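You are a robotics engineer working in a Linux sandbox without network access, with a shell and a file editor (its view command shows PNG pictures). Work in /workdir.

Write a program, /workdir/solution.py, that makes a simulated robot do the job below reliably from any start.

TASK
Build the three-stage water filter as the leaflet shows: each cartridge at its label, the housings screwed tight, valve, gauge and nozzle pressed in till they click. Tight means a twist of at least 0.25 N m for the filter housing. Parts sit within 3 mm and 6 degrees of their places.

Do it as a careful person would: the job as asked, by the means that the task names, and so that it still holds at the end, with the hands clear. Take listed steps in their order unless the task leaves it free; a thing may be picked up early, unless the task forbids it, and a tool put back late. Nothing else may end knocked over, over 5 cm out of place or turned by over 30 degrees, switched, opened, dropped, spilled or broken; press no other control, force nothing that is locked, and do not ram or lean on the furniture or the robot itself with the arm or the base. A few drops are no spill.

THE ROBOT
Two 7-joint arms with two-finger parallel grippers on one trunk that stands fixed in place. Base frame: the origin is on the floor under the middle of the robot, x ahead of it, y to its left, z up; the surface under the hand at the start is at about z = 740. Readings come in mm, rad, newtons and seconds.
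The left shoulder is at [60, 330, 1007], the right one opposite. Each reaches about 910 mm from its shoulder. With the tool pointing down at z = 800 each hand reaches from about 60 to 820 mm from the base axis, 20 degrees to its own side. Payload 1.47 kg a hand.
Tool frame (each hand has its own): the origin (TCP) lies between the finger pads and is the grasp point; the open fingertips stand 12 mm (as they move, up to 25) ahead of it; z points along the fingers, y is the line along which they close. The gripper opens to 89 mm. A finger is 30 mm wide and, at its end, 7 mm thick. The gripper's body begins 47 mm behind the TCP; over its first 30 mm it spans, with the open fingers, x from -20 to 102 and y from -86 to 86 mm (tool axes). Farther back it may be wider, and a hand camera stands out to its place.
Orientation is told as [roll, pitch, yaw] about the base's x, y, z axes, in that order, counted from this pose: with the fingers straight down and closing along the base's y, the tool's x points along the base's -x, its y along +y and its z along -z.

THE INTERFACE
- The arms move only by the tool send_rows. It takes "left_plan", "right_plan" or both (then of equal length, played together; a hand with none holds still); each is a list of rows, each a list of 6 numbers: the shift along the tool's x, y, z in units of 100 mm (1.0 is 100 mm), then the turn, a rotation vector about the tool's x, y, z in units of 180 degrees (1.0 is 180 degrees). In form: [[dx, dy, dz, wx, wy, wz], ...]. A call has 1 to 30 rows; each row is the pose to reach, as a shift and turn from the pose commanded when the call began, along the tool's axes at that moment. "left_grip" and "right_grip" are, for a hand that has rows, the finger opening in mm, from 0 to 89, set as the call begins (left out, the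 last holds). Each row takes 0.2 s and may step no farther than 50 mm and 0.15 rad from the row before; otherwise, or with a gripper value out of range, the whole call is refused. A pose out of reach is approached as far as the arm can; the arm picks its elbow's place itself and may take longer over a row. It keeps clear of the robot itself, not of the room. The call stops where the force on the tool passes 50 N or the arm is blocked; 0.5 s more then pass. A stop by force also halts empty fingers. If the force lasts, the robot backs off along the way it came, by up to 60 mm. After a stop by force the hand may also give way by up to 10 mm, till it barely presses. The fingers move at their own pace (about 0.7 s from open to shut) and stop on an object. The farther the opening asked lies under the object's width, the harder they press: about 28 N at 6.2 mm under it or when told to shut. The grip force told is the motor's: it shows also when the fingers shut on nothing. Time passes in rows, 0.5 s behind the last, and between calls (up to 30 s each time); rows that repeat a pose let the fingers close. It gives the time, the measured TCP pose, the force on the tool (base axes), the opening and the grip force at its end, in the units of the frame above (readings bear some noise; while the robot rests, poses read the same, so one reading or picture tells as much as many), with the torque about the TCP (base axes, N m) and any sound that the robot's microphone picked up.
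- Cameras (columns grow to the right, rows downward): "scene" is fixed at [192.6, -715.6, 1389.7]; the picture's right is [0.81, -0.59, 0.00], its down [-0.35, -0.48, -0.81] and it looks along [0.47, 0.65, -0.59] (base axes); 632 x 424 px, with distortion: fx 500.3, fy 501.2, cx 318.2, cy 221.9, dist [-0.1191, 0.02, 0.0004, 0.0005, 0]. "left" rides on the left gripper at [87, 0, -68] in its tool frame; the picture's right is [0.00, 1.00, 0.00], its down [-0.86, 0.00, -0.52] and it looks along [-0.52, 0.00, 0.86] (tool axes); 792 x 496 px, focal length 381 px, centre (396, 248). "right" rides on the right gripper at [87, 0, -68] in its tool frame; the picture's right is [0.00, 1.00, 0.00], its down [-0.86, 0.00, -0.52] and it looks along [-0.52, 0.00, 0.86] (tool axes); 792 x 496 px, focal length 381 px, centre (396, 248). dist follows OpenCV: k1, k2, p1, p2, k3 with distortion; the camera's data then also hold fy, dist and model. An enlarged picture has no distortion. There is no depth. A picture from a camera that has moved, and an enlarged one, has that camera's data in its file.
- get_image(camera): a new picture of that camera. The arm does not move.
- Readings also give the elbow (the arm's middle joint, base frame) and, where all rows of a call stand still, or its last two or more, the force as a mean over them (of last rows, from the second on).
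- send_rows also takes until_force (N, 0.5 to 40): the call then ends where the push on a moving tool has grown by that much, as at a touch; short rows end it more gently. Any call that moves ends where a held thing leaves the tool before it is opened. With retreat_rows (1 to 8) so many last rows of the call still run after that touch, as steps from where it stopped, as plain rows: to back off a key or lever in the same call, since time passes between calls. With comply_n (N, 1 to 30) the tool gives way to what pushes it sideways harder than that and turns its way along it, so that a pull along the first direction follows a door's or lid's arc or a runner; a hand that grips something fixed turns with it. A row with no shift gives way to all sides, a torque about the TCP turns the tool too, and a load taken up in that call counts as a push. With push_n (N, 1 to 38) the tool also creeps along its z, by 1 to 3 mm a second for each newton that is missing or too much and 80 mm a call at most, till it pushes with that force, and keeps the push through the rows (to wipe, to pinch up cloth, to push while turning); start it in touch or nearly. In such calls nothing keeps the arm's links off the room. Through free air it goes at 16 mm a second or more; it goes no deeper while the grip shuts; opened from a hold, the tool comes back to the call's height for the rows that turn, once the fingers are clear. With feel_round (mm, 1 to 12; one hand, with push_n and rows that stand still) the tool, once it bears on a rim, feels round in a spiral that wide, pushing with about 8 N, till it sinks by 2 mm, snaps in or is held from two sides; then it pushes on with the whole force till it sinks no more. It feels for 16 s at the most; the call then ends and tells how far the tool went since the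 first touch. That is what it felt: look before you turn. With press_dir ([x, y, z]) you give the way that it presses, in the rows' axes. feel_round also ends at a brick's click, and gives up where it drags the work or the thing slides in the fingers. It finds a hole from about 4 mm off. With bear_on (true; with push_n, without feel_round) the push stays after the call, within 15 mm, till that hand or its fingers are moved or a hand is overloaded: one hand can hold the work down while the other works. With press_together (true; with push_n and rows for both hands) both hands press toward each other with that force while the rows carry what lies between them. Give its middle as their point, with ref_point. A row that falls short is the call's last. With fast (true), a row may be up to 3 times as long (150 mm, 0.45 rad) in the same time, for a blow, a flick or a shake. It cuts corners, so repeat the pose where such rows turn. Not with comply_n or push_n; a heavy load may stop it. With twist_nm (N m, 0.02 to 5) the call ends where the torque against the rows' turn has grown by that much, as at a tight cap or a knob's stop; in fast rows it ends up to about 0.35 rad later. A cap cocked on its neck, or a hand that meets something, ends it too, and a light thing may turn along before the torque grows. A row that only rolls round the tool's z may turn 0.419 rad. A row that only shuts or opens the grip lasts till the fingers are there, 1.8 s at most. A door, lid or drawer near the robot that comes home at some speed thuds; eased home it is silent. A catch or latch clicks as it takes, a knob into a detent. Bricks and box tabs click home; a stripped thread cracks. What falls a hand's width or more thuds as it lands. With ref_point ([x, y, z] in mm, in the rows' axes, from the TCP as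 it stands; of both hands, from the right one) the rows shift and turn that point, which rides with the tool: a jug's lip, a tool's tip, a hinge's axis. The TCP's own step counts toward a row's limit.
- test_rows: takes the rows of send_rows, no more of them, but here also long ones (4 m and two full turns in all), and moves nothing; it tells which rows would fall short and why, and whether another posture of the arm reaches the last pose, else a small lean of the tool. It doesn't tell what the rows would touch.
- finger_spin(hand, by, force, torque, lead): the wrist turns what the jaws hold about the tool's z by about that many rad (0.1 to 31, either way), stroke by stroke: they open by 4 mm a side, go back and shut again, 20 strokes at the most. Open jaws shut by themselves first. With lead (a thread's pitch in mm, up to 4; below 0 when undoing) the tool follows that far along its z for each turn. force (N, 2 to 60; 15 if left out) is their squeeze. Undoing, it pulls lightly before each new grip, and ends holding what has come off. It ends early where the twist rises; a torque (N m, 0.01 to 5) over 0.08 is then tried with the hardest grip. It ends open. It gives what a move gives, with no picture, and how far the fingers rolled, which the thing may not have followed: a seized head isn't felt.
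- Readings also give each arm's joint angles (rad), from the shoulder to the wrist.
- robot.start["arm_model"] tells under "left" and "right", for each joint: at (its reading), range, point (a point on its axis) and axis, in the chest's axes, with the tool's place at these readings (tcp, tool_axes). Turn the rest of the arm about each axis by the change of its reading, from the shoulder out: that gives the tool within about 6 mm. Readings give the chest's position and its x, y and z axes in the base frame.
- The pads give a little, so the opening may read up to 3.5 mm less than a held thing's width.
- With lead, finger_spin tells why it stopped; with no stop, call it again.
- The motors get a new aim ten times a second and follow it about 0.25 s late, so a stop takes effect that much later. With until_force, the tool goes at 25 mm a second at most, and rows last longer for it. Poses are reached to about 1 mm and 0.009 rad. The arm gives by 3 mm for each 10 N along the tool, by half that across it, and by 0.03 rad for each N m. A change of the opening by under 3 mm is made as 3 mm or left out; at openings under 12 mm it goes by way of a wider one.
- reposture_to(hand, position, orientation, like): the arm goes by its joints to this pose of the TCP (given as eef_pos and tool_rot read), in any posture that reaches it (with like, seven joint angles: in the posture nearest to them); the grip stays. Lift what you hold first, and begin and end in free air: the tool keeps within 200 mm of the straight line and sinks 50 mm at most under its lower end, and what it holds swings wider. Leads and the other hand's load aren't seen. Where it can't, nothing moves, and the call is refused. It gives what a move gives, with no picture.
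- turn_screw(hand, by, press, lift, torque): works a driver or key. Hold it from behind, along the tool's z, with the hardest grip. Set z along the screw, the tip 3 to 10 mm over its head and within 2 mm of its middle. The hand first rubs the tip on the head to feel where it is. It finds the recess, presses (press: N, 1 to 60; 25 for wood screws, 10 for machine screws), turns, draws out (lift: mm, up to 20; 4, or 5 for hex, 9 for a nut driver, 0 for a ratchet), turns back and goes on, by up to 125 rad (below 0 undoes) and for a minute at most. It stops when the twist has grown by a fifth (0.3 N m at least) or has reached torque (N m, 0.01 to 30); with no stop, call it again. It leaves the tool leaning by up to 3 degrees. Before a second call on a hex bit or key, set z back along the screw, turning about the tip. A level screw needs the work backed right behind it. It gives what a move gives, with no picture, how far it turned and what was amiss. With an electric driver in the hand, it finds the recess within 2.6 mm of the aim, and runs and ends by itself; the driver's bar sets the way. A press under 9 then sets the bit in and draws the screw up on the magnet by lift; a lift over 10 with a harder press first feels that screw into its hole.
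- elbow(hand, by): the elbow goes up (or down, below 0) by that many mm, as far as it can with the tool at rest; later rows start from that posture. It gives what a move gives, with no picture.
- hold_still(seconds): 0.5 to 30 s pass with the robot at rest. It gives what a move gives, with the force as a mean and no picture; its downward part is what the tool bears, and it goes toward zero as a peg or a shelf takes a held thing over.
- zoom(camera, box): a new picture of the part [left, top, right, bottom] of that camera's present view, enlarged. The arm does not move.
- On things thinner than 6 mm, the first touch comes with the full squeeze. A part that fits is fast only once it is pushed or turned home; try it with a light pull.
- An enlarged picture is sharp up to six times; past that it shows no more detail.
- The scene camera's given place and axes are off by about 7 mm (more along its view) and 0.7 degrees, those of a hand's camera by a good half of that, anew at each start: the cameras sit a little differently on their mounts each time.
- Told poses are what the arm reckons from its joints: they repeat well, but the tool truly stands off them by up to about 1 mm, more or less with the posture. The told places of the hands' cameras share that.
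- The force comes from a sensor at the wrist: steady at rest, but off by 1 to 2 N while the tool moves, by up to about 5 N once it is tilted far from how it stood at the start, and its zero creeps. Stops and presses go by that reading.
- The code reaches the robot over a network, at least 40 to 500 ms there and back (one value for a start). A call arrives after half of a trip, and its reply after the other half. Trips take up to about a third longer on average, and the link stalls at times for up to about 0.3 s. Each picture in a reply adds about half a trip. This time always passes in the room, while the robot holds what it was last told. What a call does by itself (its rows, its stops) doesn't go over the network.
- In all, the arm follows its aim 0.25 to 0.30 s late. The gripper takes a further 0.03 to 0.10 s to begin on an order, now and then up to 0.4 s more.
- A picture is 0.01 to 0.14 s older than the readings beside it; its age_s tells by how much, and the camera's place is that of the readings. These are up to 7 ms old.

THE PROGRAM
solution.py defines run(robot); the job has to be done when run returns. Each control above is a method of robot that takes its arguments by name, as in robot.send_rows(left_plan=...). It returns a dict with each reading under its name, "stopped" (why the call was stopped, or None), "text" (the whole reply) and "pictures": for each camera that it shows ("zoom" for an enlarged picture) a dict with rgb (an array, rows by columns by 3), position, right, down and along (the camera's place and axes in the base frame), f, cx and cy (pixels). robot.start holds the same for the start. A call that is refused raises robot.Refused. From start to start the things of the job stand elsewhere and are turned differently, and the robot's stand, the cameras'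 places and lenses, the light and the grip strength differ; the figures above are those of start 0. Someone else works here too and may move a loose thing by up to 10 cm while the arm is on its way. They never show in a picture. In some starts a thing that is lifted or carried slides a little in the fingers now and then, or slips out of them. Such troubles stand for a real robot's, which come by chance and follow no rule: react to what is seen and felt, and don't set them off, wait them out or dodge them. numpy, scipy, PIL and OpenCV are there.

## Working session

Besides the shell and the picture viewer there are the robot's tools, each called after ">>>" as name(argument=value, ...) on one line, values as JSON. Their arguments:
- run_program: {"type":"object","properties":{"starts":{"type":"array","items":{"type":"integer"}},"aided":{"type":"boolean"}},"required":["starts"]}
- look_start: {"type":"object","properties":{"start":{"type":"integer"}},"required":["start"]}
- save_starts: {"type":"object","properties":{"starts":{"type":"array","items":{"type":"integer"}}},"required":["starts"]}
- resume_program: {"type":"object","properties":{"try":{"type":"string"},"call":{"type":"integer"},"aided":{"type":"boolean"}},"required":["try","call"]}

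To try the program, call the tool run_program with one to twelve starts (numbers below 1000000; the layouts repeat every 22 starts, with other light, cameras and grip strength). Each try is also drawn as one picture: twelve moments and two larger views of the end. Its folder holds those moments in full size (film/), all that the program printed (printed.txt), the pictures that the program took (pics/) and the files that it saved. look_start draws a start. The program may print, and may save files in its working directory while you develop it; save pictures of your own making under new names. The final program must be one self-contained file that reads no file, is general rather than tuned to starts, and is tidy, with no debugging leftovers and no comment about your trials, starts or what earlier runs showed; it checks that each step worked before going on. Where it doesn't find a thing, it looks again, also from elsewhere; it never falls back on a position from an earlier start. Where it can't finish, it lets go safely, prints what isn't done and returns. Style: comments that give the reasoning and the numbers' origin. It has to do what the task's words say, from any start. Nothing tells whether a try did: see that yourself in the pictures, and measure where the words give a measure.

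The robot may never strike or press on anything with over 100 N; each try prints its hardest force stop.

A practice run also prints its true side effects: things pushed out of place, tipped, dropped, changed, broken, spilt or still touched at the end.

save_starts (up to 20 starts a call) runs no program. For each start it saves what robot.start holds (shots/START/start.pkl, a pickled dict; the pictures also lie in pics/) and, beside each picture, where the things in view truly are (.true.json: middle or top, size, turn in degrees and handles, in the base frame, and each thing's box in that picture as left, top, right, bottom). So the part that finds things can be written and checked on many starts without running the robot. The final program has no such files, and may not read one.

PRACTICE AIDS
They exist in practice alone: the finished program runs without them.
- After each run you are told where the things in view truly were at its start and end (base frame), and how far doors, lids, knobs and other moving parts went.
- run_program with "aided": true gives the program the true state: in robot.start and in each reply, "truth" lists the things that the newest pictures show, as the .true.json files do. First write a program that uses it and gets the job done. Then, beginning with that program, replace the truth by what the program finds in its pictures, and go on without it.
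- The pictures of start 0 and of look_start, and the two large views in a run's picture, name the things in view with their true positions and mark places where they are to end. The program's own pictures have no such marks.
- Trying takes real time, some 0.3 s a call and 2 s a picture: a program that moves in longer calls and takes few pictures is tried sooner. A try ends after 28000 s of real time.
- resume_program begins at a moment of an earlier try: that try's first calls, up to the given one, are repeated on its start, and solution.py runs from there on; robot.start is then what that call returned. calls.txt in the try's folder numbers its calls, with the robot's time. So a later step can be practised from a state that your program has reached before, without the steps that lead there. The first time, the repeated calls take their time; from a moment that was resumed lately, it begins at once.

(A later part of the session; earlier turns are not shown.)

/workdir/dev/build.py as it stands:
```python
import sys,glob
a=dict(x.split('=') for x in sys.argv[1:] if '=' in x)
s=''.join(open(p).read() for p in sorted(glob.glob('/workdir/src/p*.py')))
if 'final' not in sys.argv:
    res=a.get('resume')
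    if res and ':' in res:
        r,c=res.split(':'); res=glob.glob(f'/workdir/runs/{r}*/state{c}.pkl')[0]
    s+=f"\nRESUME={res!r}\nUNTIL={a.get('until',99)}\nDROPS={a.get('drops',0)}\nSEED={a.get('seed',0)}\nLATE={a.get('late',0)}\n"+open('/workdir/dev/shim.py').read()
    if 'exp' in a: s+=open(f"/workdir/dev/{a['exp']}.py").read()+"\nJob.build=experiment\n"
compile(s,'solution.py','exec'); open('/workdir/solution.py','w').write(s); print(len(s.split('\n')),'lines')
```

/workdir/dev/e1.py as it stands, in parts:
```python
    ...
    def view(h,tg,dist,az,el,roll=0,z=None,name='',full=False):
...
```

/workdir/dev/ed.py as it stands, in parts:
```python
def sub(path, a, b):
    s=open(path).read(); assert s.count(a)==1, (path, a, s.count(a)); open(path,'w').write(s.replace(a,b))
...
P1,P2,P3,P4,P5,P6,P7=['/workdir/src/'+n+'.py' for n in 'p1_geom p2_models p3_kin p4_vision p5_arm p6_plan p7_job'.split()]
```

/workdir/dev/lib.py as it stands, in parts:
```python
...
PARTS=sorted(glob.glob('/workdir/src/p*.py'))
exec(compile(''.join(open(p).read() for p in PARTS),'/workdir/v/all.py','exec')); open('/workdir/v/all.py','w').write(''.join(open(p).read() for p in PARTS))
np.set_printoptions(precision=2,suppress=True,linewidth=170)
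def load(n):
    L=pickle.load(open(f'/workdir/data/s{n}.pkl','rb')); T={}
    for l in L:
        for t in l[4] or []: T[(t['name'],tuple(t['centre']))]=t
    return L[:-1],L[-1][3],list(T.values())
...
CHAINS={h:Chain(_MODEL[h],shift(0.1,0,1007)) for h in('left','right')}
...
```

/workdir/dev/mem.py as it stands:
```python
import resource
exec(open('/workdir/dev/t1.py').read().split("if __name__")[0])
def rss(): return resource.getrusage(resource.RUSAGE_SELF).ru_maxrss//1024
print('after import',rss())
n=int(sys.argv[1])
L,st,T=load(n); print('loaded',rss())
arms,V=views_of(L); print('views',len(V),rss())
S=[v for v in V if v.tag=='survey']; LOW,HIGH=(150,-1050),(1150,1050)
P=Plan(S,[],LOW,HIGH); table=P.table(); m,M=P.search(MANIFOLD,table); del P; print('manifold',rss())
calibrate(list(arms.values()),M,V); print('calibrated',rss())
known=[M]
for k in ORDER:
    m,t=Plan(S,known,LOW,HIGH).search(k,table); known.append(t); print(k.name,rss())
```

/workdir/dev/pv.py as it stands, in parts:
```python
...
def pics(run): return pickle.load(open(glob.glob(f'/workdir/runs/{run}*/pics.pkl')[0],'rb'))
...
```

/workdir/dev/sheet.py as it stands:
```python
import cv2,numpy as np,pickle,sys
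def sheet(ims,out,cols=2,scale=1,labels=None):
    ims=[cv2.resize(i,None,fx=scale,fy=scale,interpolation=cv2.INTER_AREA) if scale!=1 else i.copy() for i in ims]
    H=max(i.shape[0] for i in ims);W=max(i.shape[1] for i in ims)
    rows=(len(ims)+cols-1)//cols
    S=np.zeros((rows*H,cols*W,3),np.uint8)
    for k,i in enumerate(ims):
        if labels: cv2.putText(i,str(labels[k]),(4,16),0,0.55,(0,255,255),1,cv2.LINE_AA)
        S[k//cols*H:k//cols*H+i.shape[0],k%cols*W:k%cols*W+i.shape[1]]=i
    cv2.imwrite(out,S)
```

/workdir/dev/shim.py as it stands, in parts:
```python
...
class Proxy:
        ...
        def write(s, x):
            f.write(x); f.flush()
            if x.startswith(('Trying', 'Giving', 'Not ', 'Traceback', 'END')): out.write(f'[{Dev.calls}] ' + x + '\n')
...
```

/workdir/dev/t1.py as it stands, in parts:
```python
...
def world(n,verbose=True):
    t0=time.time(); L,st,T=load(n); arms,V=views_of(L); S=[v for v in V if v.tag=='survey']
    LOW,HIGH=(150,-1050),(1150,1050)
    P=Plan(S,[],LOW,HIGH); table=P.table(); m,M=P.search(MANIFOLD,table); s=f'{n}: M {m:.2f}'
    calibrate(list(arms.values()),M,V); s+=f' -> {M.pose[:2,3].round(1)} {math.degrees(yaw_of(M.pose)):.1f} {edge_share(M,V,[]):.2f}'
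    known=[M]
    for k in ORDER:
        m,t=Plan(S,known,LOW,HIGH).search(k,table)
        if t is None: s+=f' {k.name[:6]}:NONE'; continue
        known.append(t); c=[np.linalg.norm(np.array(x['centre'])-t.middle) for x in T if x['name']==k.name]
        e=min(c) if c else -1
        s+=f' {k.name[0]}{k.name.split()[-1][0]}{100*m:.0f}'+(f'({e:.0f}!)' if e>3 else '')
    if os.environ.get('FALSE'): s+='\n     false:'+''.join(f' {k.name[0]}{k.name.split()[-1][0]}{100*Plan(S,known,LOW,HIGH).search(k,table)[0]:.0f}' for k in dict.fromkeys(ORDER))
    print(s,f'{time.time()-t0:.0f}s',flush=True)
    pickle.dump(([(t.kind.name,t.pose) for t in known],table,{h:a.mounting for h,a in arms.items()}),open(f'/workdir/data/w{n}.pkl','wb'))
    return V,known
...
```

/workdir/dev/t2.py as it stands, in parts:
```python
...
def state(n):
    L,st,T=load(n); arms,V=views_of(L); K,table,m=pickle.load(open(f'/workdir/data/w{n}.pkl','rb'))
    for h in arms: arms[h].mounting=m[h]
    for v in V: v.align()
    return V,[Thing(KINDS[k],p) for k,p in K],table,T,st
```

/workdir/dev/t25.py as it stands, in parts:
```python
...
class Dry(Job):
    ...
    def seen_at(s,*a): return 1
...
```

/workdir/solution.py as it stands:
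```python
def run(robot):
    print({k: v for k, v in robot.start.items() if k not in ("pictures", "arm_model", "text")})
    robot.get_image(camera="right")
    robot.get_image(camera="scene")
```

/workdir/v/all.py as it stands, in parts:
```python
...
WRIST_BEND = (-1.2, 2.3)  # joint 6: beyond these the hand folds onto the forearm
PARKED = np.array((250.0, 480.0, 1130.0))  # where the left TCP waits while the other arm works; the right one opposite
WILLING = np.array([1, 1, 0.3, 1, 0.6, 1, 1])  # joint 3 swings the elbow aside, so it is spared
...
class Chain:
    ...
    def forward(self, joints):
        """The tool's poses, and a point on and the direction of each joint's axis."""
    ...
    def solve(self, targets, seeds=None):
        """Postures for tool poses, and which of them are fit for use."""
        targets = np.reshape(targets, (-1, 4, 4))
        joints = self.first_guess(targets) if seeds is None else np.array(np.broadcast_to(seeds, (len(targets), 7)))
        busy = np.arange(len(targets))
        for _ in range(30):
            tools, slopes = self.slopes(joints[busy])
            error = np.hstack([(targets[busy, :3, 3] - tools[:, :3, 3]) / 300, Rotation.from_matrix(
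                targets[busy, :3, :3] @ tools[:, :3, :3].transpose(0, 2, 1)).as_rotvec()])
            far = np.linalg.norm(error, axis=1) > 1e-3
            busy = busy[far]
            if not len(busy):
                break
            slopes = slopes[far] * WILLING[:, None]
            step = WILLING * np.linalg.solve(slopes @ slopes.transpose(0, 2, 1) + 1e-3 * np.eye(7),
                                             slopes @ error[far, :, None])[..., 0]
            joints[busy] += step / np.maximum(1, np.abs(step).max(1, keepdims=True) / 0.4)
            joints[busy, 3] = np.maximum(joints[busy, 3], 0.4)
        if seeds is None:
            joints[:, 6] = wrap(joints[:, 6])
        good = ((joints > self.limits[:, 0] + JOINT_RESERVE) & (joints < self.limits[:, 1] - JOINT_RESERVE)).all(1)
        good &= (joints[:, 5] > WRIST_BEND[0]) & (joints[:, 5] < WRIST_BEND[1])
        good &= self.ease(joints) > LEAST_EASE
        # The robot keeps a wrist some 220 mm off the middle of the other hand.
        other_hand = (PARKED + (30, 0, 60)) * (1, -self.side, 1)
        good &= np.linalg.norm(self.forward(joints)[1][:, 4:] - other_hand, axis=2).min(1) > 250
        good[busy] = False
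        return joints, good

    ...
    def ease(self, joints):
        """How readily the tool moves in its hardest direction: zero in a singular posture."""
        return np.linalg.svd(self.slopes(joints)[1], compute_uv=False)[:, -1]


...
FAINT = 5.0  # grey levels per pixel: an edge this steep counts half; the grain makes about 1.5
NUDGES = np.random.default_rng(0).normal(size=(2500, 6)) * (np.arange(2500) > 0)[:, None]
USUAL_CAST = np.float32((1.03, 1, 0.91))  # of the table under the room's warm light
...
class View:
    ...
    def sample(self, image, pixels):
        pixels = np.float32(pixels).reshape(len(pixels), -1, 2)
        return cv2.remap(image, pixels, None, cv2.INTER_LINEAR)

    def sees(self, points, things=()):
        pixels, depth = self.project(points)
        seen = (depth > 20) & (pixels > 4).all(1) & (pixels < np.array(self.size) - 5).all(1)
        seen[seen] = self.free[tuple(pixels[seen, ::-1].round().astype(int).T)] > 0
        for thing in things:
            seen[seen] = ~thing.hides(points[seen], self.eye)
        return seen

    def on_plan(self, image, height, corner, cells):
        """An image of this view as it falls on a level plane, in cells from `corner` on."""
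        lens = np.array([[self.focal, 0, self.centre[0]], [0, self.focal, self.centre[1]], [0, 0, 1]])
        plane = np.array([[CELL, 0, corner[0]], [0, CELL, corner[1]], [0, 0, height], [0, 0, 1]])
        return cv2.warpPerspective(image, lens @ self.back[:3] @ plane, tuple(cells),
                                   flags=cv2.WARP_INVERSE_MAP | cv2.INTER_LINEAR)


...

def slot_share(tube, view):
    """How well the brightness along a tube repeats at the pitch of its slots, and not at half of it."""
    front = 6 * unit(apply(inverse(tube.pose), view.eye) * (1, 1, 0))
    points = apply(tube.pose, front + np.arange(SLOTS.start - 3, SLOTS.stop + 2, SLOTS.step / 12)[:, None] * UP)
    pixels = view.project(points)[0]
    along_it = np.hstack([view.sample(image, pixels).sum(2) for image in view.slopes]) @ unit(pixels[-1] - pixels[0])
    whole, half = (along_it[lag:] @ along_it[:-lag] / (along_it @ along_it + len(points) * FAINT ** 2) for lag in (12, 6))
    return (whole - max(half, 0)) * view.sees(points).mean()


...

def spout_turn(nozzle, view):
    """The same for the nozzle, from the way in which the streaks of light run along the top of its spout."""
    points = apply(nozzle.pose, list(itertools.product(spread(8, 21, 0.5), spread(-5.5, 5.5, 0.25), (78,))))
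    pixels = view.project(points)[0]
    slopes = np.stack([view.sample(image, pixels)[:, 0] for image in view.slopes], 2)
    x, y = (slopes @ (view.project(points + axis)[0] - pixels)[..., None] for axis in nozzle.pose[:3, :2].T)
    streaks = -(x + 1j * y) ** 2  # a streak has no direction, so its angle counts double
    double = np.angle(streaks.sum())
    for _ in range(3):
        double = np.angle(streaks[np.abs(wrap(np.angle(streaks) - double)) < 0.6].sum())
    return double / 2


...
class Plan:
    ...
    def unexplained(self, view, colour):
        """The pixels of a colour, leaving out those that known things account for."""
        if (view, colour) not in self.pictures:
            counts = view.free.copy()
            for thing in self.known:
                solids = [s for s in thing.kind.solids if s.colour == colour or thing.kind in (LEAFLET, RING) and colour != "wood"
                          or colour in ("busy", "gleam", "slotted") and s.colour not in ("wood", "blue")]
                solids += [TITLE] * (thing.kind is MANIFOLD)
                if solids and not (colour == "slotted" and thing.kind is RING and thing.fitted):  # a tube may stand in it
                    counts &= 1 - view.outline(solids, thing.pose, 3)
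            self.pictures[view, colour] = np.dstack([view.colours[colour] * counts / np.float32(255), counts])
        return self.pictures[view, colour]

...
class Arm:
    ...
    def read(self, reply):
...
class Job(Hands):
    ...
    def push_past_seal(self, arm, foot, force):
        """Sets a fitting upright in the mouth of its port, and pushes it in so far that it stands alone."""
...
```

View /workdir/v/a.png

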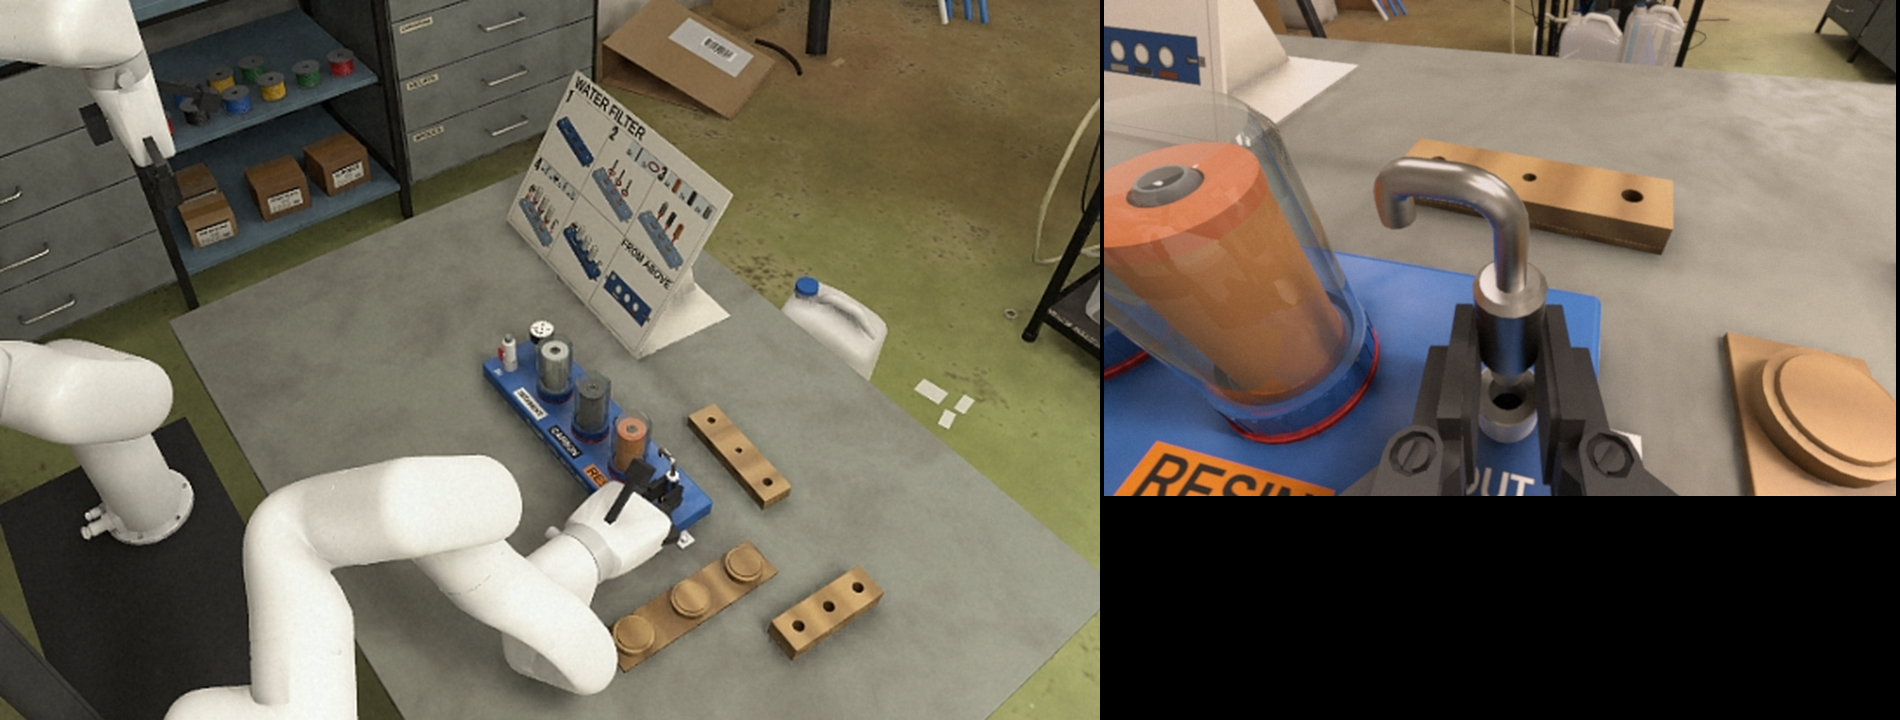

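```bash
cd /workdir; cat > dev/t40.py <<'E'
exec(open('/workdir/dev/lib.py').read())
c=CHAINS['right']; q=np.array([1.054, 1.087, -0.609, 2.196, 0.328, -1.136, 0.539])
T,P,A=c.forward(q); print(T[0,:3,3]); print(P[0]); print(A[0]); print(c.limits, c.ease(q[None]))
import collections
rows=[]
for f in sorted(glob.glob('/workdir/runs/07[0-2]*/pics.pkl')+glob.glob('/workdir/runs/069*/pics.pkl')):
    for p in pickle.load(open(f,'rb')):
        if p['where'] in('aim','come_to') and 'joints' in p:
            rows.append((p['joints'][5],CHAINS[p['arm']].forward(p['joints'])[1][0,4:,2].min(),CHAINS[p['arm']].ease(p['joints'][None])[0],p['where'],p['before'][p['load']][0] if p['load'] else '',f[14:27]))
rows.sort()
print(len(rows))
for r in rows[:40]: print('%.2f z%.0f ease %.2f'%r[:3],*r[3:])
E
python3 dev/t40.py
```

```text
[ 627.15 -100.64  806.56]
[[  60.1  -330.   1007.  ]
 [  60.1  -330.   1007.  ]
 [ 188.2  -104.48 1143.31]
 [ 224.27 -101.86 1105.18]
 [ 385.6  -191.94  806.58]
 [ 385.6  -191.94  806.58]
 [ 485.53 -130.85  844.92]]
[[ 0.    0.    1.  ]
 [-0.87  0.49  0.  ]
 [ 0.44  0.77  0.47]
 [-0.58  0.64 -0.51]
 [ 0.3  -0.41 -0.86]
 [-0.31  0.81 -0.49]
 [ 0.95  0.2  -0.26]]
[[-3.05  3.05]
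 [-2.02  2.06]
 [-3.05  3.05]
 [-0.05  3.16]
 [-3.05  3.05]
 [-1.66  3.11]
 [-3.05  3.05]] [0.4]
239
-1.01 z894 ease 0.34 come_to  072_start5001
-0.79 z896 ease 0.32 come_to  072_start5004
-0.79 z902 ease 0.34 come_to  072_start4997
-0.75 z935 ease 0.24 come_to  072_start5004
-0.62 z915 ease 0.33 come_to  072_start4996
-0.61 z936 ease 0.24 come_to  072_start4996
-0.48 z1019 ease 0.28 aim filter housing 072_start4013
0.04 z961 ease 0.24 come_to  072_start4997
0.04 z962 ease 0.25 come_to  072_start4997
0.04 z961 ease 0.25 come_to  072_start4997
0.21 z990 ease 0.23 aim pressure gauge 072_start4013
0.22 z951 ease 0.30 come_to  072_start4013
0.31 z990 ease 0.28 come_to  072_start5002
0.36 z982 ease 0.30 come_to  072_start4997
0.39 z972 ease 0.30 aim seal ring 072_start5002
0.41 z956 ease 0.20 come_to  072_start5001
0.43 z935 ease 0.22 come_to  072_start4996
0.44 z935 ease 0.22 come_to  072_start4996
0.44 z993 ease 0.31 aim seal ring 072_start5002
0.46 z935 ease 0.23 come_to  072_start4996
0.46 z971 ease 0.29 come_to  072_start4997
0.47 z965 ease 0.28 come_to  072_start4996
0.48 z956 ease 0.22 come_to  072_start5004
0.49 z955 ease 0.22 come_to  072_start4013
0.50 z955 ease 0.22 come_to  072_start5001
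0.52 z951 ease 0.26 come_to  072_start4013
0.53 z1033 ease 0.32 come_to  072_start5002
0.53 z969 ease 0.29 come_to  072_start5004
0.56 z1010 ease 0.32 come_to  072_start5002
0.57 z937 ease 0.22 come_to  072_start4997
0.57 z1009 ease 0.33 come_to  072_start5002
0.59 z1032 ease 0.28 come_to  072_start5002
0.61 z1001 ease 0.29 come_to  072_start5002
0.64 z1006 ease 0.24 come_to  072_start5001
0.64 z966 ease 0.21 come_to  072_start5001
0.64 z1001 ease 0.28 come_to  072_start5002
0.64 z1078 ease 0.31 aim resin cartridge 072_start4013
0.65 z972 ease 0.23 come_to  072_start4996
0.65 z1078 ease 0.30 aim carbon cartridge 072_start5001
0.66 z970 ease 0.23 come_to  072_start4996
```

```bash
cd /workdir; cat dev/t25.py; cat dev/ed.py; ls data | head -60 | tr '\n' ' '
```

```text
# kinematic dry run of the whole job, with routes
exec(open('/workdir/dev/t6.py').read().split("if __name__")[0])
import traceback
class Fake:
    class Refused(Exception): pass
    def __init__(s,n): s.start=R(n).start; s.calls=0; s.repos=0; s.notes=[]
    def bind(s,arms): s.arms={a.name:a for a in arms}; s.state={a.name:[a.joints.copy(),a.chain.forward(a.joints)[0][0],89.] for a in arms}
    def reply(s,text='',stopped=None):
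        s.calls+=1; r=dict(text=text,stopped=stopped)
        for h,(q,T,w) in s.state.items():
            r.update({h+'_tool_rot':Rotation.from_matrix(T[:3,:3]@TOOL_DOWN).as_euler('xyz'),h+'_eef_pos':T[:3,3],h+'_joint angles':q,h+'_wrist_force':[0,0,0],h+'_grip_width':w})
        return r
    def send_rows(s,**k):
        h='left' if 'left_plan' in k else 'right'; st=s.state[h]; a=s.arms[h]; T0=a.aim; text=''
        if h+'_grip' in k: st[2]=max(k[h+'_grip'],10)
        prev=T0
        for row in k[h+'_plan']:
            T=T0@shift(*np.array(row[:3])*100)@turn(*np.array(row[3:])*math.pi)
            if apart(prev,T)>50 or twisted(prev,T)>0.15: raise s.Refused('step')
            prev=T
            if row is k[h+'_plan'][-1] or apart(T,st[1])>20 or twisted(T,st[1])>.1:
                q,g=a.chain.solve(T,st[0]); st[0]=q[0]; st[1]=T
                if not g[0]:
                    F=a.chain.forward(q)[0][0]; s.notes.append(f'ik {h} {T[:3,3].round()} ease {a.chain.ease(q)[0]:.2f} err {apart(F,T):.0f} {[f.name for f in traceback.extract_stack()][-8:-3]}')
        return s.reply(text)
    def reposture_to(s,hand,position,like,orientation):
        st=s.state[hand]; st[0]=np.array(like); st[1]=s.arms[hand].chain.forward(st[0])[0][0]; s.repos+=1; return s.reply()
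    def finger_spin(s,**k): return s.reply(stopped='torque')
Arm.picture=lambda s:None
Arm.touch=lambda s,t,f,step=0:bool(s.line(t))
Arm.press=lambda s,m,d:setattr(s,'clicks',s.clicks+1)
_fit=fit; fit=lambda *a,**k:None
class Dry(Job):
    def __init__(s,n):
        s.fake=Fake(n); super().__init__(s.fake); s.fake.bind(s.arms); s.n=n; s.out=f'{n}:'
    def survey(s):
        K,s.table,m=pickle.load(open(f'/workdir/data/w{s.n}.pkl','rb')); T=[Thing(KINDS[k],p) for k,p in K]
        for arm in s.arms: arm.line(raised(arm.aim,max(0,OVER_LEAFLET+90-arm.pose[2,3])))
        s.out+=f' o{len(s.overview())}'; s.things+=T[:2]; s.manifold=T[0]; T[0].fitted=True; s.room.cruise=CRUISE
        middle=apply(s.manifold.pose,(0,0,DECK))
        s.out+=f" views {[len(s.look_round(arm,middle+(0,50*arm.side,0),270,4)) for arm in s.arms[::-1]]}"
        s.things+=T[2:]; return []
    def gone(s,*a): return False
    def measure_load(s,*a): pass
    def mouth(s,p,v): return apply(p.frame,(0,0,p.entry)),p.frame[:3,3]
    def see_seated(s,t,p,v): t.pose=raised(p.frame,p.home)
    def seen_at(s,*a): return 1
    def feel_in_place(s,t,p,h):
        arm,_=s.set_fingers_on(t,0); arm.line(raised(arm.aim,HOVER)); t.pose=raised(p.frame,p.home)
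    def close_on(s,arm,t,held,a,b): arm.grip(max(b-6,6)); arm.load,arm.held=t,held
    def lower(s,arm,h,way): arm.line(raised(way[-1],4))
    def inspect(s,p):
        n=len(s.look_round(s.working_arm(),apply(p.frame,(0,0,75)),230,3)); s.out+=f' i{n}'; a=s.working_arm(); s.look_down(apply(p.frame,(0,0,75)),170); s.out+='='if a is s.working_arm() else 'X'
        t=p.thing; t.pose=shift(*p.frame[:2,3],TABLE+(p.home if s.clicks()>p.clicks else p.rest))@upright(t.pose)
    def cock(s,ring,stance,f):
        side=unit(stance.tool[:3,1]*(1,1,0)); side*=np.sign(side@(stance.tool[:3,3]-ring.middle)); before=ring.pose
        s.out+=f' cock{min(s.cocking_ways(ring,side,pose(stance.tool[:3,:3])))[0]:.1f}'
        super().cock(ring,stance,f)
    def take(s,t,plan):
        m=plan(); k=t.kind
        if m: s.out+=f' {k.name[0]}{k.name.split()[-1][0]}{m.pick.arm.name[0].upper()}{lean(m.pick.tool)}/{lean(m.put.tool)}({m.cost:.1f})'+(f'w{m.grip.width:.0f}'+(f's{math.degrees(m.grip.swing):.0f}' if m.grip.swing else '') if k in TOP_GRIPS else '')
        return super().take(t,plan)
    def set_down(s,*a): s.out+='>'; return super().set_down(*a)
    def slide(s,t,*a): s.out+=' SLIDE'; return super().slide(t,*a)
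    def persist(s,step,*a):
        try: return step(*a)
        except Trouble as e:
            s.out+=f' !!{e} {[f.name for f in traceback.extract_tb(e.__traceback__)][1:]}'
            for arm in s.arms: arm.load=None
            if a:
                p=a[0]; t=p.thing or [t for t in s.all_of(p.kind) if not t.fitted][0]; t.pose=raised(p.frame,p.home); t.fitted=True
if __name__=='__main__':
  for n in map(int,sys.argv[1:]):
    t0=time.time(); j=Dry(n)
    try: j.build(); j.leave()
    except Trouble as e: j.out+=f' !!!{e}'
    print(j.out,f'calls {j.fake.calls} repos {j.fake.repos} {time.time()-t0:.0f}s',*['\n     '+x for x in j.fake.notes[:6]],flush=True)
def sub(path, a, b):
    s=open(path).read(); assert s.count(a)==1, (path, a, s.count(a)); open(path,'w').write(s.replace(a,b))
def cut(path, a, b, new):
    s=open(path).read(); assert s.count(a)==1, (path,a,s.count(a)); i=s.index(a); j=s.index(b,i); open(path,'w').write(s[:i]+new+s[j:])
P1,P2,P3,P4,P5,P6,P7=['/workdir/src/'+n+'.py' for n in 'p1_geom p2_models p3_kin p4_vision p5_arm p6_plan p7_job'.split()]
inspections.pkl loads.pkl loadscores0.pkl loadscores1.pkl s0.pkl s1.pkl s10.pkl s11.pkl s12.pkl s13.pkl s14.pkl s15.pkl s16.pkl s17.pkl s18.pkl s19.pkl s2.pkl s20.pkl s21.pkl s3.pkl s4.pkl s5.pkl s6.pkl s7.pkl s8.pkl s9.pkl w0.pkl w1.pkl w10.pkl w11.pkl w12.pkl w13.pkl w14.pkl w15.pkl w16.pkl w17.pkl w18.pkl w19.pkl w2.pkl w20.pkl w21.pkl w3.pkl w4.pkl w5.pkl w6.pkl w7.pkl w8.pkl w9.pkl 
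```

```bash
cd /workdir; cp -r src src_075; grep -n "slopes\b" src/p4_vision.py | head -40; grep -n "unexplained" src/*.py; (python3 dev/t25.py 0 1 2 3 4 5 6 7 8 9 10 > v/dry_a0.txt 2>&1 & python3 dev/t25.py 11 12 13 14 15 16 17 18 19 20 21 > v/dry_a1.txt 2>&1; wait); cat v/dry_a0.txt v/dry_a1.txt | cut -c1-600
```

```text
42:        self.slopes = [cv2.Sobel(vivid, -1, *order, scale=1 / 8) for order in ((1, 0), (0, 1))]
126:    def slopes(self, frame):
138:        gx, gy = (self.view.sample(image, spots) for image in self.view.slopes)
160:def robust_step(slopes, distances, weights, so_far, scale):
165:        weighted = slopes.T * weights / (1 + ((distances - slopes @ step) / scale) ** 2) / 2 ** 2
166:        step = np.linalg.solve(weighted @ slopes + np.eye(len(step)), weighted @ distances - so_far)
202:        slopes = np.vstack([e.slopes(centre) for e in edges]) * doubt
204:            blur = share * np.percentile(np.linalg.norm(slopes, axis=1), 80)
210:            few = slice(None, None, len(slopes) // 250 + 1)
211:            places = np.clip(np.rint(slopes[few] @ nudges.T).astype(int) + reach, 0, 2 * reach)
217:            total = total + robust_step(slopes, distances, weights, total, reach / 3)
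238:    along_it = np.hstack([view.sample(image, pixels).sum(2) for image in view.slopes]) @ unit(pixels[-1] - pixels[0])
264:    slopes = np.stack([view.sample(image, pixels)[:, 0] for image in view.slopes], 2)
265:    x, y = (slopes @ (view.project(points + axis)[0] - pixels)[..., None] for axis in nozzle.pose[:3, :2].T)
299:                slopes = np.zeros((len(edges.points), *doubt.shape))
300:                slopes[:, side] = -edges.slopes(view.frame)
302:                    slopes[:, count + side] = -edges.slopes(np.eye(4)) @ view.arm.chain.screws(view.joints)[:6].T
303:                    slopes[:, i] = slopes[:, 2 * count] = edges.slopes(thing.pose)
304:                found.append(((slopes * doubt).reshape(-1, doubt.size), *edges.nearest(reach)))
src/p4_vision.py:323:    def unexplained(self, view, colour):
src/p4_vision.py:340:            both = sum(view.on_plan(self.unexplained(view, colour), level, self.corner, self.cells) for view in self.views)
src/p4_vision.py:383:                own += view.sample(self.unexplained(view, colour), pixels)[..., 0].sum()
Traceback (most recent call last):
  File "/workdir/dev/t25.py", line 75, in <module>
    try: j.build(); j.leave()
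         ~~~~~~~^^
  File "/workdir/v/all.py", line 2578, in build
    self.persist(self.fill, place)
    ~~~~~~~~~~~~^^^^^^^^^^^^^^^^^^
  File "/workdir/dev/t25.py", line 66, in persist
    try: return step(*a)
                ~~~~^^^^
  File "/workdir/v/all.py", line 2515, in fill
    self.insert(arm, place)
    ~~~~~~~~~~~^^^^^^^^^^^^
  File "/workdir/v/all.py", line 2361, in insert
    self.guide(arm, place)
    ~~~~~~~~~~^^^^^^^^^^^^
  File "/workdir/v/all.py", line 2330, in guide
    stance, mouth, foot, tool = self.aim(arm, place, attempt > 0)
                                ~~~~~~~~^^^^^^^^^^^^^^^^^^^^^^^^^
  File "/workdir/v/all.py", line 2314, in aim
    if edge_share(thing, [view], self.things) < 0.18 or thing.kind is RING and tilt_of(thing.pose) > rad(25):
       ~~~~~~~~~~^^^^^^^^^^^^^^^^^^^^^^^^^^^^
  File "/workdir/v/all.py", line 818, in edge_share
    shares = support(thing, views, others)
  File "/workdir/v/all.py", line 813, in support
    found = [Edges(thing, view, others).nearest(3) for view in views]
             ~~~~~^^^^^^^^^^^^^^^^^^^^^
  File "/workdir/v/all.py", line 703, in __init__
    pixel = np.linalg.norm(thing.middle - view.eye) / view.focal
                                          ^^^^^^^^
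AttributeError: 'NoneType' object has no attribute 'eye'
Traceback (most recent call last):
  File "/workdir/dev/t25.py", line 75, in <module>
    try: j.build(); j.leave()
         ~~~~~~~^^
  File "/workdir/v/all.py", line 2578, in build
    self.persist(self.fill, place)
    ~~~~~~~~~~~~^^^^^^^^^^^^^^^^^^
  File "/workdir/dev/t25.py", line 66, in persist
    try: return step(*a)
                ~~~~^^^^
  File "/workdir/v/all.py", line 2515, in fill
    self.insert(arm, place)
    ~~~~~~~~~~~^^^^^^^^^^^^
  File "/workdir/v/all.py", line 2361, in insert
    self.guide(arm, place)
    ~~~~~~~~~~^^^^^^^^^^^^
  File "/workdir/v/all.py", line 2330, in guide
    stance, mouth, foot, tool = self.aim(arm, place, attempt > 0)
                                ~~~~~~~~^^^^^^^^^^^^^^^^^^^^^^^^^
  File "/workdir/v/all.py", line 2314, in aim
    if edge_share(thing, [view], self.things) < 0.18 or thing.kind is RING and tilt_of(thing.pose) > rad(25):
       ~~~~~~~~~~^^^^^^^^^^^^^^^^^^^^^^^^^^^^
  File "/workdir/v/all.py", line 818, in edge_share
    shares = support(thing, views, others)
  File "/workdir/v/all.py", line 813, in support
    found = [Edges(thing, view, others).nearest(3) for view in views]
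             ~~~~~^^^^^^^^^^^^^^^^^^^^^
  File "/workdir/v/all.py", line 703, in __init__
    pixel = np.linalg.norm(thing.middle - view.eye) / view.focal
                                          ^^^^^^^^
AttributeError: 'NoneType' object has no attribute 'eye'
```

```bash
cd /workdir; python3 - <<'E'
exec(open('/workdir/dev/ed.py').read())
p='dev/t25.py'
sub(p,"_fit=fit; fit=lambda *a,**k:None","_fit=fit; fit=lambda *a,**k:None\nedge_share=lambda *a:1")
sub(p,"    def seen_at(s,*a): return 1","    def seen_at(s,*a): return 1\n    def push_past_seal(s,arm,foot,force): pass")
sub(p,"        for h,(q,T,w) in s.state.items():\n","        for h,(q,T,w) in s.state.items():\n            s.low=min(getattr(s,'low',(9999,)),(round(s.arms[h].chain.forward(q)[1][0,4,2]),round(q[5],2),s.calls))\n")
sub(p,"print(j.out,f'calls","print(j.out,f'LOW {j.fake.low} calls")
E
(python3 dev/t25.py 0 1 2 3 4 5 6 7 8 9 10 > v/dry_a0.txt 2>&1 & python3 dev/t25.py 11 12 13 14 15 16 17 18 19 20 21 > v/dry_a1.txt 2>&1; wait); cat v/dry_a0.txt v/dry_a1.txt | sed 's/np.float64//' | grep -o "^[0-9]*:\|!!.\{60\}\|LOW.*\|Error.*" | tr '\n' ' ' | sed 's/ \([0-9]*:\)/\n\1/g'
```

```text
Still running in the background as job /tmp/bash_jobs.1000/f8a6643c0973 (pid 27272).
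```

```bash
cd /workdir; cat v/dry_a0.txt v/dry_a1.txt | sed 's/np.float64//' | grep -o "^[0-9]*:\|!!.\{60\}\|LOW.*\|Error.*" | tr '\n' ' ' | sed 's/ \([0-9]*:\)/\n\1/g'; ps aux | grep t25 | head
```

```text
0: LOW (870, (-0.97), 318) calls 470 repos 168 134s 
1: LOW (825, (-0.95), 424) calls 465 repos 163 120s
2: LOW (826, (-1.07), 378) calls 473 repos 156 137s
3: LOW (852, (-0.85), 330) calls 467 repos 167 212s
4: LOW (871, (-0.95), 318) calls 446 repos 156 95s
5: LOW (888, (-0.92), 354) calls 498 repos 175 285s
6: LOW (942, (0.46), 117) calls 450 repos 161 84s
7: LOW (824, (-1.18), 377) calls 466 repos 164 108s
11: LOW (895, (1.26), 293) calls 447 repos 158 79s
12: LOW (903, (1.08), 124) calls 471 repos 158 276s
13: LOW (845, (-1.0), 426) calls 469 repos 155 248s
14: LOW (870, (-0.81), 354) calls 486 repos 177 233s
15: LOW (888, (-0.92), 349) calls 474 repos 162 147s
agent    27504  0.0  0.0   4320  2632 ?        S    04:04   0:00 grep t25
```

```bash
cd /workdir; kill -- -$(cat /tmp/bash_jobs.1000/f8a6643c0973/pid); python3 - <<'E'
exec(open('/workdir/dev/ed.py').read())
sub(P4,"""        self.slopes = [cv2.Sobel(vivid, -1, *order, scale=1 / 8) for order in ((1, 0), (0, 1))]
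""","""        # A search holds some twenty views at once, so slopes are kept as short integers.
        self.slopes = [np.rint(cv2.Sobel(vivid, -1, *order, scale=FINENESS / 8)).astype(np.int16) for order in ((1, 0), (0, 1))]
""")
sub(P4,"""NUDGES = ""","""FINENESS = np.float32(32)  # steps to one grey level per pixel; the steepest edges then take a quarter of 16 bits
NUDGES = """)
sub(P4,"""    def sees(self, points, things=()):""","""    def slopes_at(self, pixels):
        \"\"\"How steeply red, green and blue change to the right, and downward.\"\"\"
        return [self.sample(image, pixels) / FINENESS for image in self.slopes]

    def sees(self, points, things=()):""")
sub(P4,"gx, gy = (self.view.sample(image, spots) for image in self.view.slopes)","gx, gy = self.view.slopes_at(spots)")
sub(P4,"np.hstack([view.sample(image, pixels).sum(2) for image in view.slopes]) @","np.hstack(view.slopes_at(pixels)).sum(2) @")
sub(P4,"np.stack([view.sample(image, pixels)[:, 0] for image in view.slopes], 2)","np.stack(view.slopes_at(pixels), 3)[:, 0]")
sub(P4,"np.dstack([view.colours[colour] * counts / np.float32(255), counts])","np.dstack([view.colours[colour] * counts, 255 * counts])")
sub(P4,"both = sum(view.on_plan(self.unexplained(view, colour), level, self.corner, self.cells) for view in self.views)",
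       "both = sum(view.on_plan(self.unexplained(view, colour), level, self.corner, self.cells) / np.float32(255)\n                       for view in self.views)")
sub(P4,"pixels)[..., 0].sum()\n","pixels)[..., 0].sum() / 255\n")
sub(P3,"""PARKED = ""","""WRIST_BULGE = 80.0     # the housing of that joint stands out to one side, which may face the table
PARKED = """)
sub(P3,"""        # The robot keeps a wrist some 220 mm off the middle of the other hand.
        other_hand = (PARKED + (30, 0, 60)) * (1, -self.side, 1)
        good &= np.linalg.norm(self.forward(joints)[1][:, 4:] - other_hand, axis=2).min(1) > 250
""","""        wrist = self.forward(joints)[1][:, 4:]
        good &= wrist[:, 0, 2] > TABLE + WRIST_BULGE
        # The robot keeps a wrist some 220 mm off the middle of the other hand.
        other_hand = (PARKED + (30, 0, 60)) * (1, -self.side, 1)
        good &= np.linalg.norm(wrist - other_hand, axis=2).min(1) > 250
""")
E
diff -r src_075 src; python3 dev/mem.py 3 | tail -22 | tr '\n' ';'; mkdir -p v/w_bak; cp data/w*.pkl v/w_bak/
```

```text
diff -r src_075/p3_kin.py src/p3_kin.py
8a9
> WRIST_BULGE = 80.0     # the housing of that joint stands out to one side, which may face the table
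75a77,78
>         wrist = self.forward(joints)[1][:, 4:]
>         good &= wrist[:, 0, 2] > TABLE + WRIST_BULGE
78c81
<         good &= np.linalg.norm(self.forward(joints)[1][:, 4:] - other_hand, axis=2).min(1) > 250
---
>         good &= np.linalg.norm(wrist - other_hand, axis=2).min(1) > 250
diff -r src_075/p4_vision.py src/p4_vision.py
6a7
> FINENESS = np.float32(32)  # steps to one grey level per pixel; the steepest edges then take a quarter of 16 bits
42c43,44
<         self.slopes = [cv2.Sobel(vivid, -1, *order, scale=1 / 8) for order in ((1, 0), (0, 1))]
---
>         # A search holds some twenty views at once, so slopes are kept as short integers.
>         self.slopes = [np.rint(cv2.Sobel(vivid, -1, *order, scale=FINENESS / 8)).astype(np.int16) for order in ((1, 0), (0, 1))]
92a95,98
>     def slopes_at(self, pixels):
>         """How steeply red, green and blue change to the right, and downward."""
>         return [self.sample(image, pixels) / FINENESS for image in self.slopes]
> 
138c144
<         gx, gy = (self.view.sample(image, spots) for image in self.view.slopes)
---
>         gx, gy = self.view.slopes_at(spots)
238c244
<     along_it = np.hstack([view.sample(image, pixels).sum(2) for image in view.slopes]) @ unit(pixels[-1] - pixels[0])
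---
>     along_it = np.hstack(view.slopes_at(pixels)).sum(2) @ unit(pixels[-1] - pixels[0])
264c270
<     slopes = np.stack([view.sample(image, pixels)[:, 0] for image in view.slopes], 2)
---
>     slopes = np.stack(view.slopes_at(pixels), 3)[:, 0]
333c339
<             self.pictures[view, colour] = np.dstack([view.colours[colour] * counts / np.float32(255), counts])
---
>             self.pictures[view, colour] = np.dstack([view.colours[colour] * counts, 255 * counts])
340c346,347
<             both = sum(view.on_plan(self.unexplained(view, colour), level, self.corner, self.cells) for view in self.views)
---
>             both = sum(view.on_plan(self.unexplained(view, colour), level, self.corner, self.cells) / np.float32(255)
>                        for view in self.views)
383c390
<                 own += view.sample(self.unexplained(view, colour), pixels)[..., 0].sum()
---
>                 own += view.sample(self.unexplained(view, colour), pixels)[..., 0].sum() / 255
views 14 276;manifold 292;calibrated 297;leaflet 297;seal holder 297;fitting block 297;tube block 297;seal ring 297;seal ring 297;seal ring 297;sediment cartridge 297;carbon cartridge 297;resin cartridge 297;filter housing 297;filter housing 297;filter housing 297;inlet valve 297;pressure gauge 297;outlet nozzle 297;core tube 297;core tube 297;core tube 297;
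```

```bash
cd /workdir; cat > dev/t41.py <<'E'
import sys
src=open('/workdir/dev/t1.py').read().split("if __name__")[0]
lib=open('/workdir/dev/lib.py').read()
def space(d):
    g={'__name__':'x'}
    exec(lib.replace('/workdir/src/',f'/workdir/{d}/').replace("; open('/workdir/v/all.py','w').write(''.join(open(p).read() for p in PARTS))",""),g)
    exec(src.split('\n',1)[1].replace("pickle.dump(","(lambda *a:0)(").replace("open(f'/workdir/data/w{n}.pkl','wb')","0"),g); return g
A,B=space('src_075'),space('src')
np=A['np']
for n in map(int,sys.argv[1:]):
    (Va,Ka),(Vb,Kb)=A['world'](n),B['world'](n)
    d=[min(np.linalg.norm(a.middle-b.middle) for b in Kb if b.kind.name==a.kind.name) for a in Ka]
    ta=[t for t in Ka if t.kind.name=='core tube'][0]; tb=B['Thing'](B['TUBE'],ta.pose)
    na=[t for t in Ka if t.kind.name=='outlet nozzle'][0]; nb=B['Thing'](B['NOZZLE'],na.pose)
    print('   max shift %.2f'%max(d),len(Ka),len(Kb),'slots %.3f %.3f'%(A['slot_share'](ta,Va[5]),B['slot_share'](tb,Vb[5])),'spout %.3f %.3f'%(A['spout_turn'](na,Va[6]),B['spout_turn'](nb,Vb[6])),'max slope',max(np.abs(s).max() for v in Vb for s in v.slopes),flush=True)
E
(timeout 560 python3 dev/t41.py 0 5 8 17 > v/e0.txt 2>&1 & timeout 560 python3 dev/t41.py 2 9 13 20 > v/e1.txt 2>&1; wait); cat v/e0.txt v/e1.txt
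```

```text
0: M 0.38 -> [640.2 -30.1] -90.0 0.74 ll55 sh49 fb79 tb48 sr70 sr68 sr67 sc72 cc44 rc78 fh49 fh47 fh42 iv45 pg69 on54 ct42 ct39 ct31 64s
0: M 0.38 -> [640.2 -30.1] -90.0 0.74 ll55 sh49 fb79 tb48 sr70 sr68 sr68 sc73 cc44 rc78 fh49 fh47 fh42 iv45 pg69 on54 ct42 ct39 ct31 67s
   max shift 0.04 20 20 slots -0.309 -0.309 spout -0.167 -0.166 max slope 1372
5: M 0.35 -> [639.5 -30.5] -90.1 0.75 ll56 sh63 fb79 tb52 sr83 sr82 sr81 sc59 cc40 rc57 fh48 fh45 fh44 iv44 pg67 on53 ct66 ct58 ct56 74s
5: M 0.35 -> [639.5 -30.5] -90.1 0.75 ll56 sh63 fb79 tb52 sr83 sr82 sr81 sc59 cc40 rc57 fh48 fh45 fh44 iv44 pg67 on53 ct66 ct58 ct56 74s
   max shift 0.20 20 20 slots -0.232 -0.232 spout -1.242 -1.242 max slope 1867
8: M 0.63 -> [ 609.7 -319.9] 90.1 0.77 ll58 sh62 fb81 tb58 sr87 sr82 sr82 sc62 cc55 rc79 fh61 fh58 fh52 iv49(4!) pg75 on48 ct62 ct54 ct50 57s
8: M 0.63 -> [ 609.7 -319.9] 90.1 0.77 ll58 sh62 fb81 tb58 sr87 sr82 sr82 sc62 cc55 rc79 fh61 fh58 fh52 iv49(4!) pg75 on48 ct62 ct54 ct50 53s
   max shift 0.30 20 20 slots 0.000 0.000 spout 0.000 0.000 max slope 1796
17: M 0.48 -> [640. -30.] -90.0 0.75 ll53 sh48 fb75 tb42 sr71 sr69 sr69 sc65 cc47 rc78 fh51 fh47 fh45 iv45 pg63 on50 ct45 ct39 ct38 59s
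17: M 0.48 -> [640. -30.] -90.0 0.75 ll53 sh48 fb75 tb42 sr71 sr69 sr69 sc65 cc47 rc78 fh51 fh47 fh45 iv45 pg63 on50 ct45 ct39 ct38 65s
   max shift 0.04 20 20 slots -0.327 -0.327 spout -0.350 -0.348 max slope 1377
2: M 0.58 -> [ 640.4 -129.6] -89.9 0.75 ll56 sh55 fb83 tb56 sr75 sr72 sr72 sc65 cc43 rc77 fh54 fh48 fh41 iv49 pg36 on60 ct56 ct49 ct46 74s
2: M 0.58 -> [ 640.4 -129.6] -89.9 0.75 ll56 sh55 fb83 tb56 sr75 sr73 sr72 sc65 cc43 rc77 fh54 fh48 fh41 iv49 pg36 on59 ct56 ct49 ct46 66s
   max shift 0.15 20 20 slots -0.284 -0.285 spout 1.086 1.086 max slope 1530
9: M 0.49 -> [639.7 -30.5] -90.0 0.77 ll60 sh61 fb78 tb51 sr81 sr78 sr76 sc64 cc46 rc69 fh56 fh51 fh49 iv50 pg69 on50 ct50 ct47 ct45 65s
9: M 0.49 -> [639.7 -30.5] -90.0 0.77 ll60 sh61 fb78 tb51 sr80 sr78 sr76 sc64 cc46 rc69 fh56 fh51 fh49 iv50 pg69 on50 ct50 ct47 ct45 63s
   max shift 0.04 20 20 slots -0.369 -0.369 spout -0.958 -0.957 max slope 1705
13: M 0.36 -> [640.3  70.1] -90.0 0.76 ll57 sh52 fb76 tb43 sr77 sr77 sr76 sc63 cc39 rc64 fh56 fh53 fh49 iv48 pg65 on53 ct61 ct50 ct45 68s
13: M 0.36 -> [640.3  70.1] -90.0 0.76 ll57 sh52 fb76 tb43 sr77 sr77 sr76 sc63 cc39 rc63 fh56 fh53 fh49 iv48 pg65 on53 ct61 ct50 ct45 67s
   max shift 0.05 20 20 slots -0.000 -0.000 spout -0.945 -0.945 max slope 1520
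20: M 0.39 -> [640.   70.3] -90.0 0.78 ll57 sh66 fb79 tb56 sr87 sr85 sr83 sc69 cc48 rc76 fh59 fh50 fh48 iv49 pg76 on59 ct67 ct60 ct59 66s
20: M 0.39 -> [640.   70.3] -90.0 0.78 ll57 sh66 fb79 tb56 sr87 sr85 sr83 sc69 cc48 rc76 fh59 fh51 fh48 iv50 pg76 on60 ct67 ct60 ct59 56s
   max shift 0.26 20 20 slots -0.000 -0.000 spout -1.467 -1.468 max slope 1965
```

```bash
cd /workdir; python3 - <<'E'
exec(open('/workdir/dev/ed.py').read())
sub(P4,"# steps to one grey level per pixel; the steepest edges then take a quarter of 16 bits","# steps in which one grey level per pixel is stored: far finer than the grain")
E
python3 dev/build.py final; diff final_075.py solution.py | grep -c '^>' ; tail -12 solution.py
```

```text
2608 lines
18
            except Trouble as trouble:
                print(f"The {arm.name} arm stays where it is, as {trouble}.")


def run(robot):
    job = Job(robot)
    try:
        job.build()
    except Exception as trouble:  # whatever the cause, the hands have to let go safely
        undone = [place.kind.name for place in job.places if not place.done] or ["all parts"]
        print(f"Giving up: {trouble}. Not fitted: {', '.join(undone)}.")
    job.leave()
```

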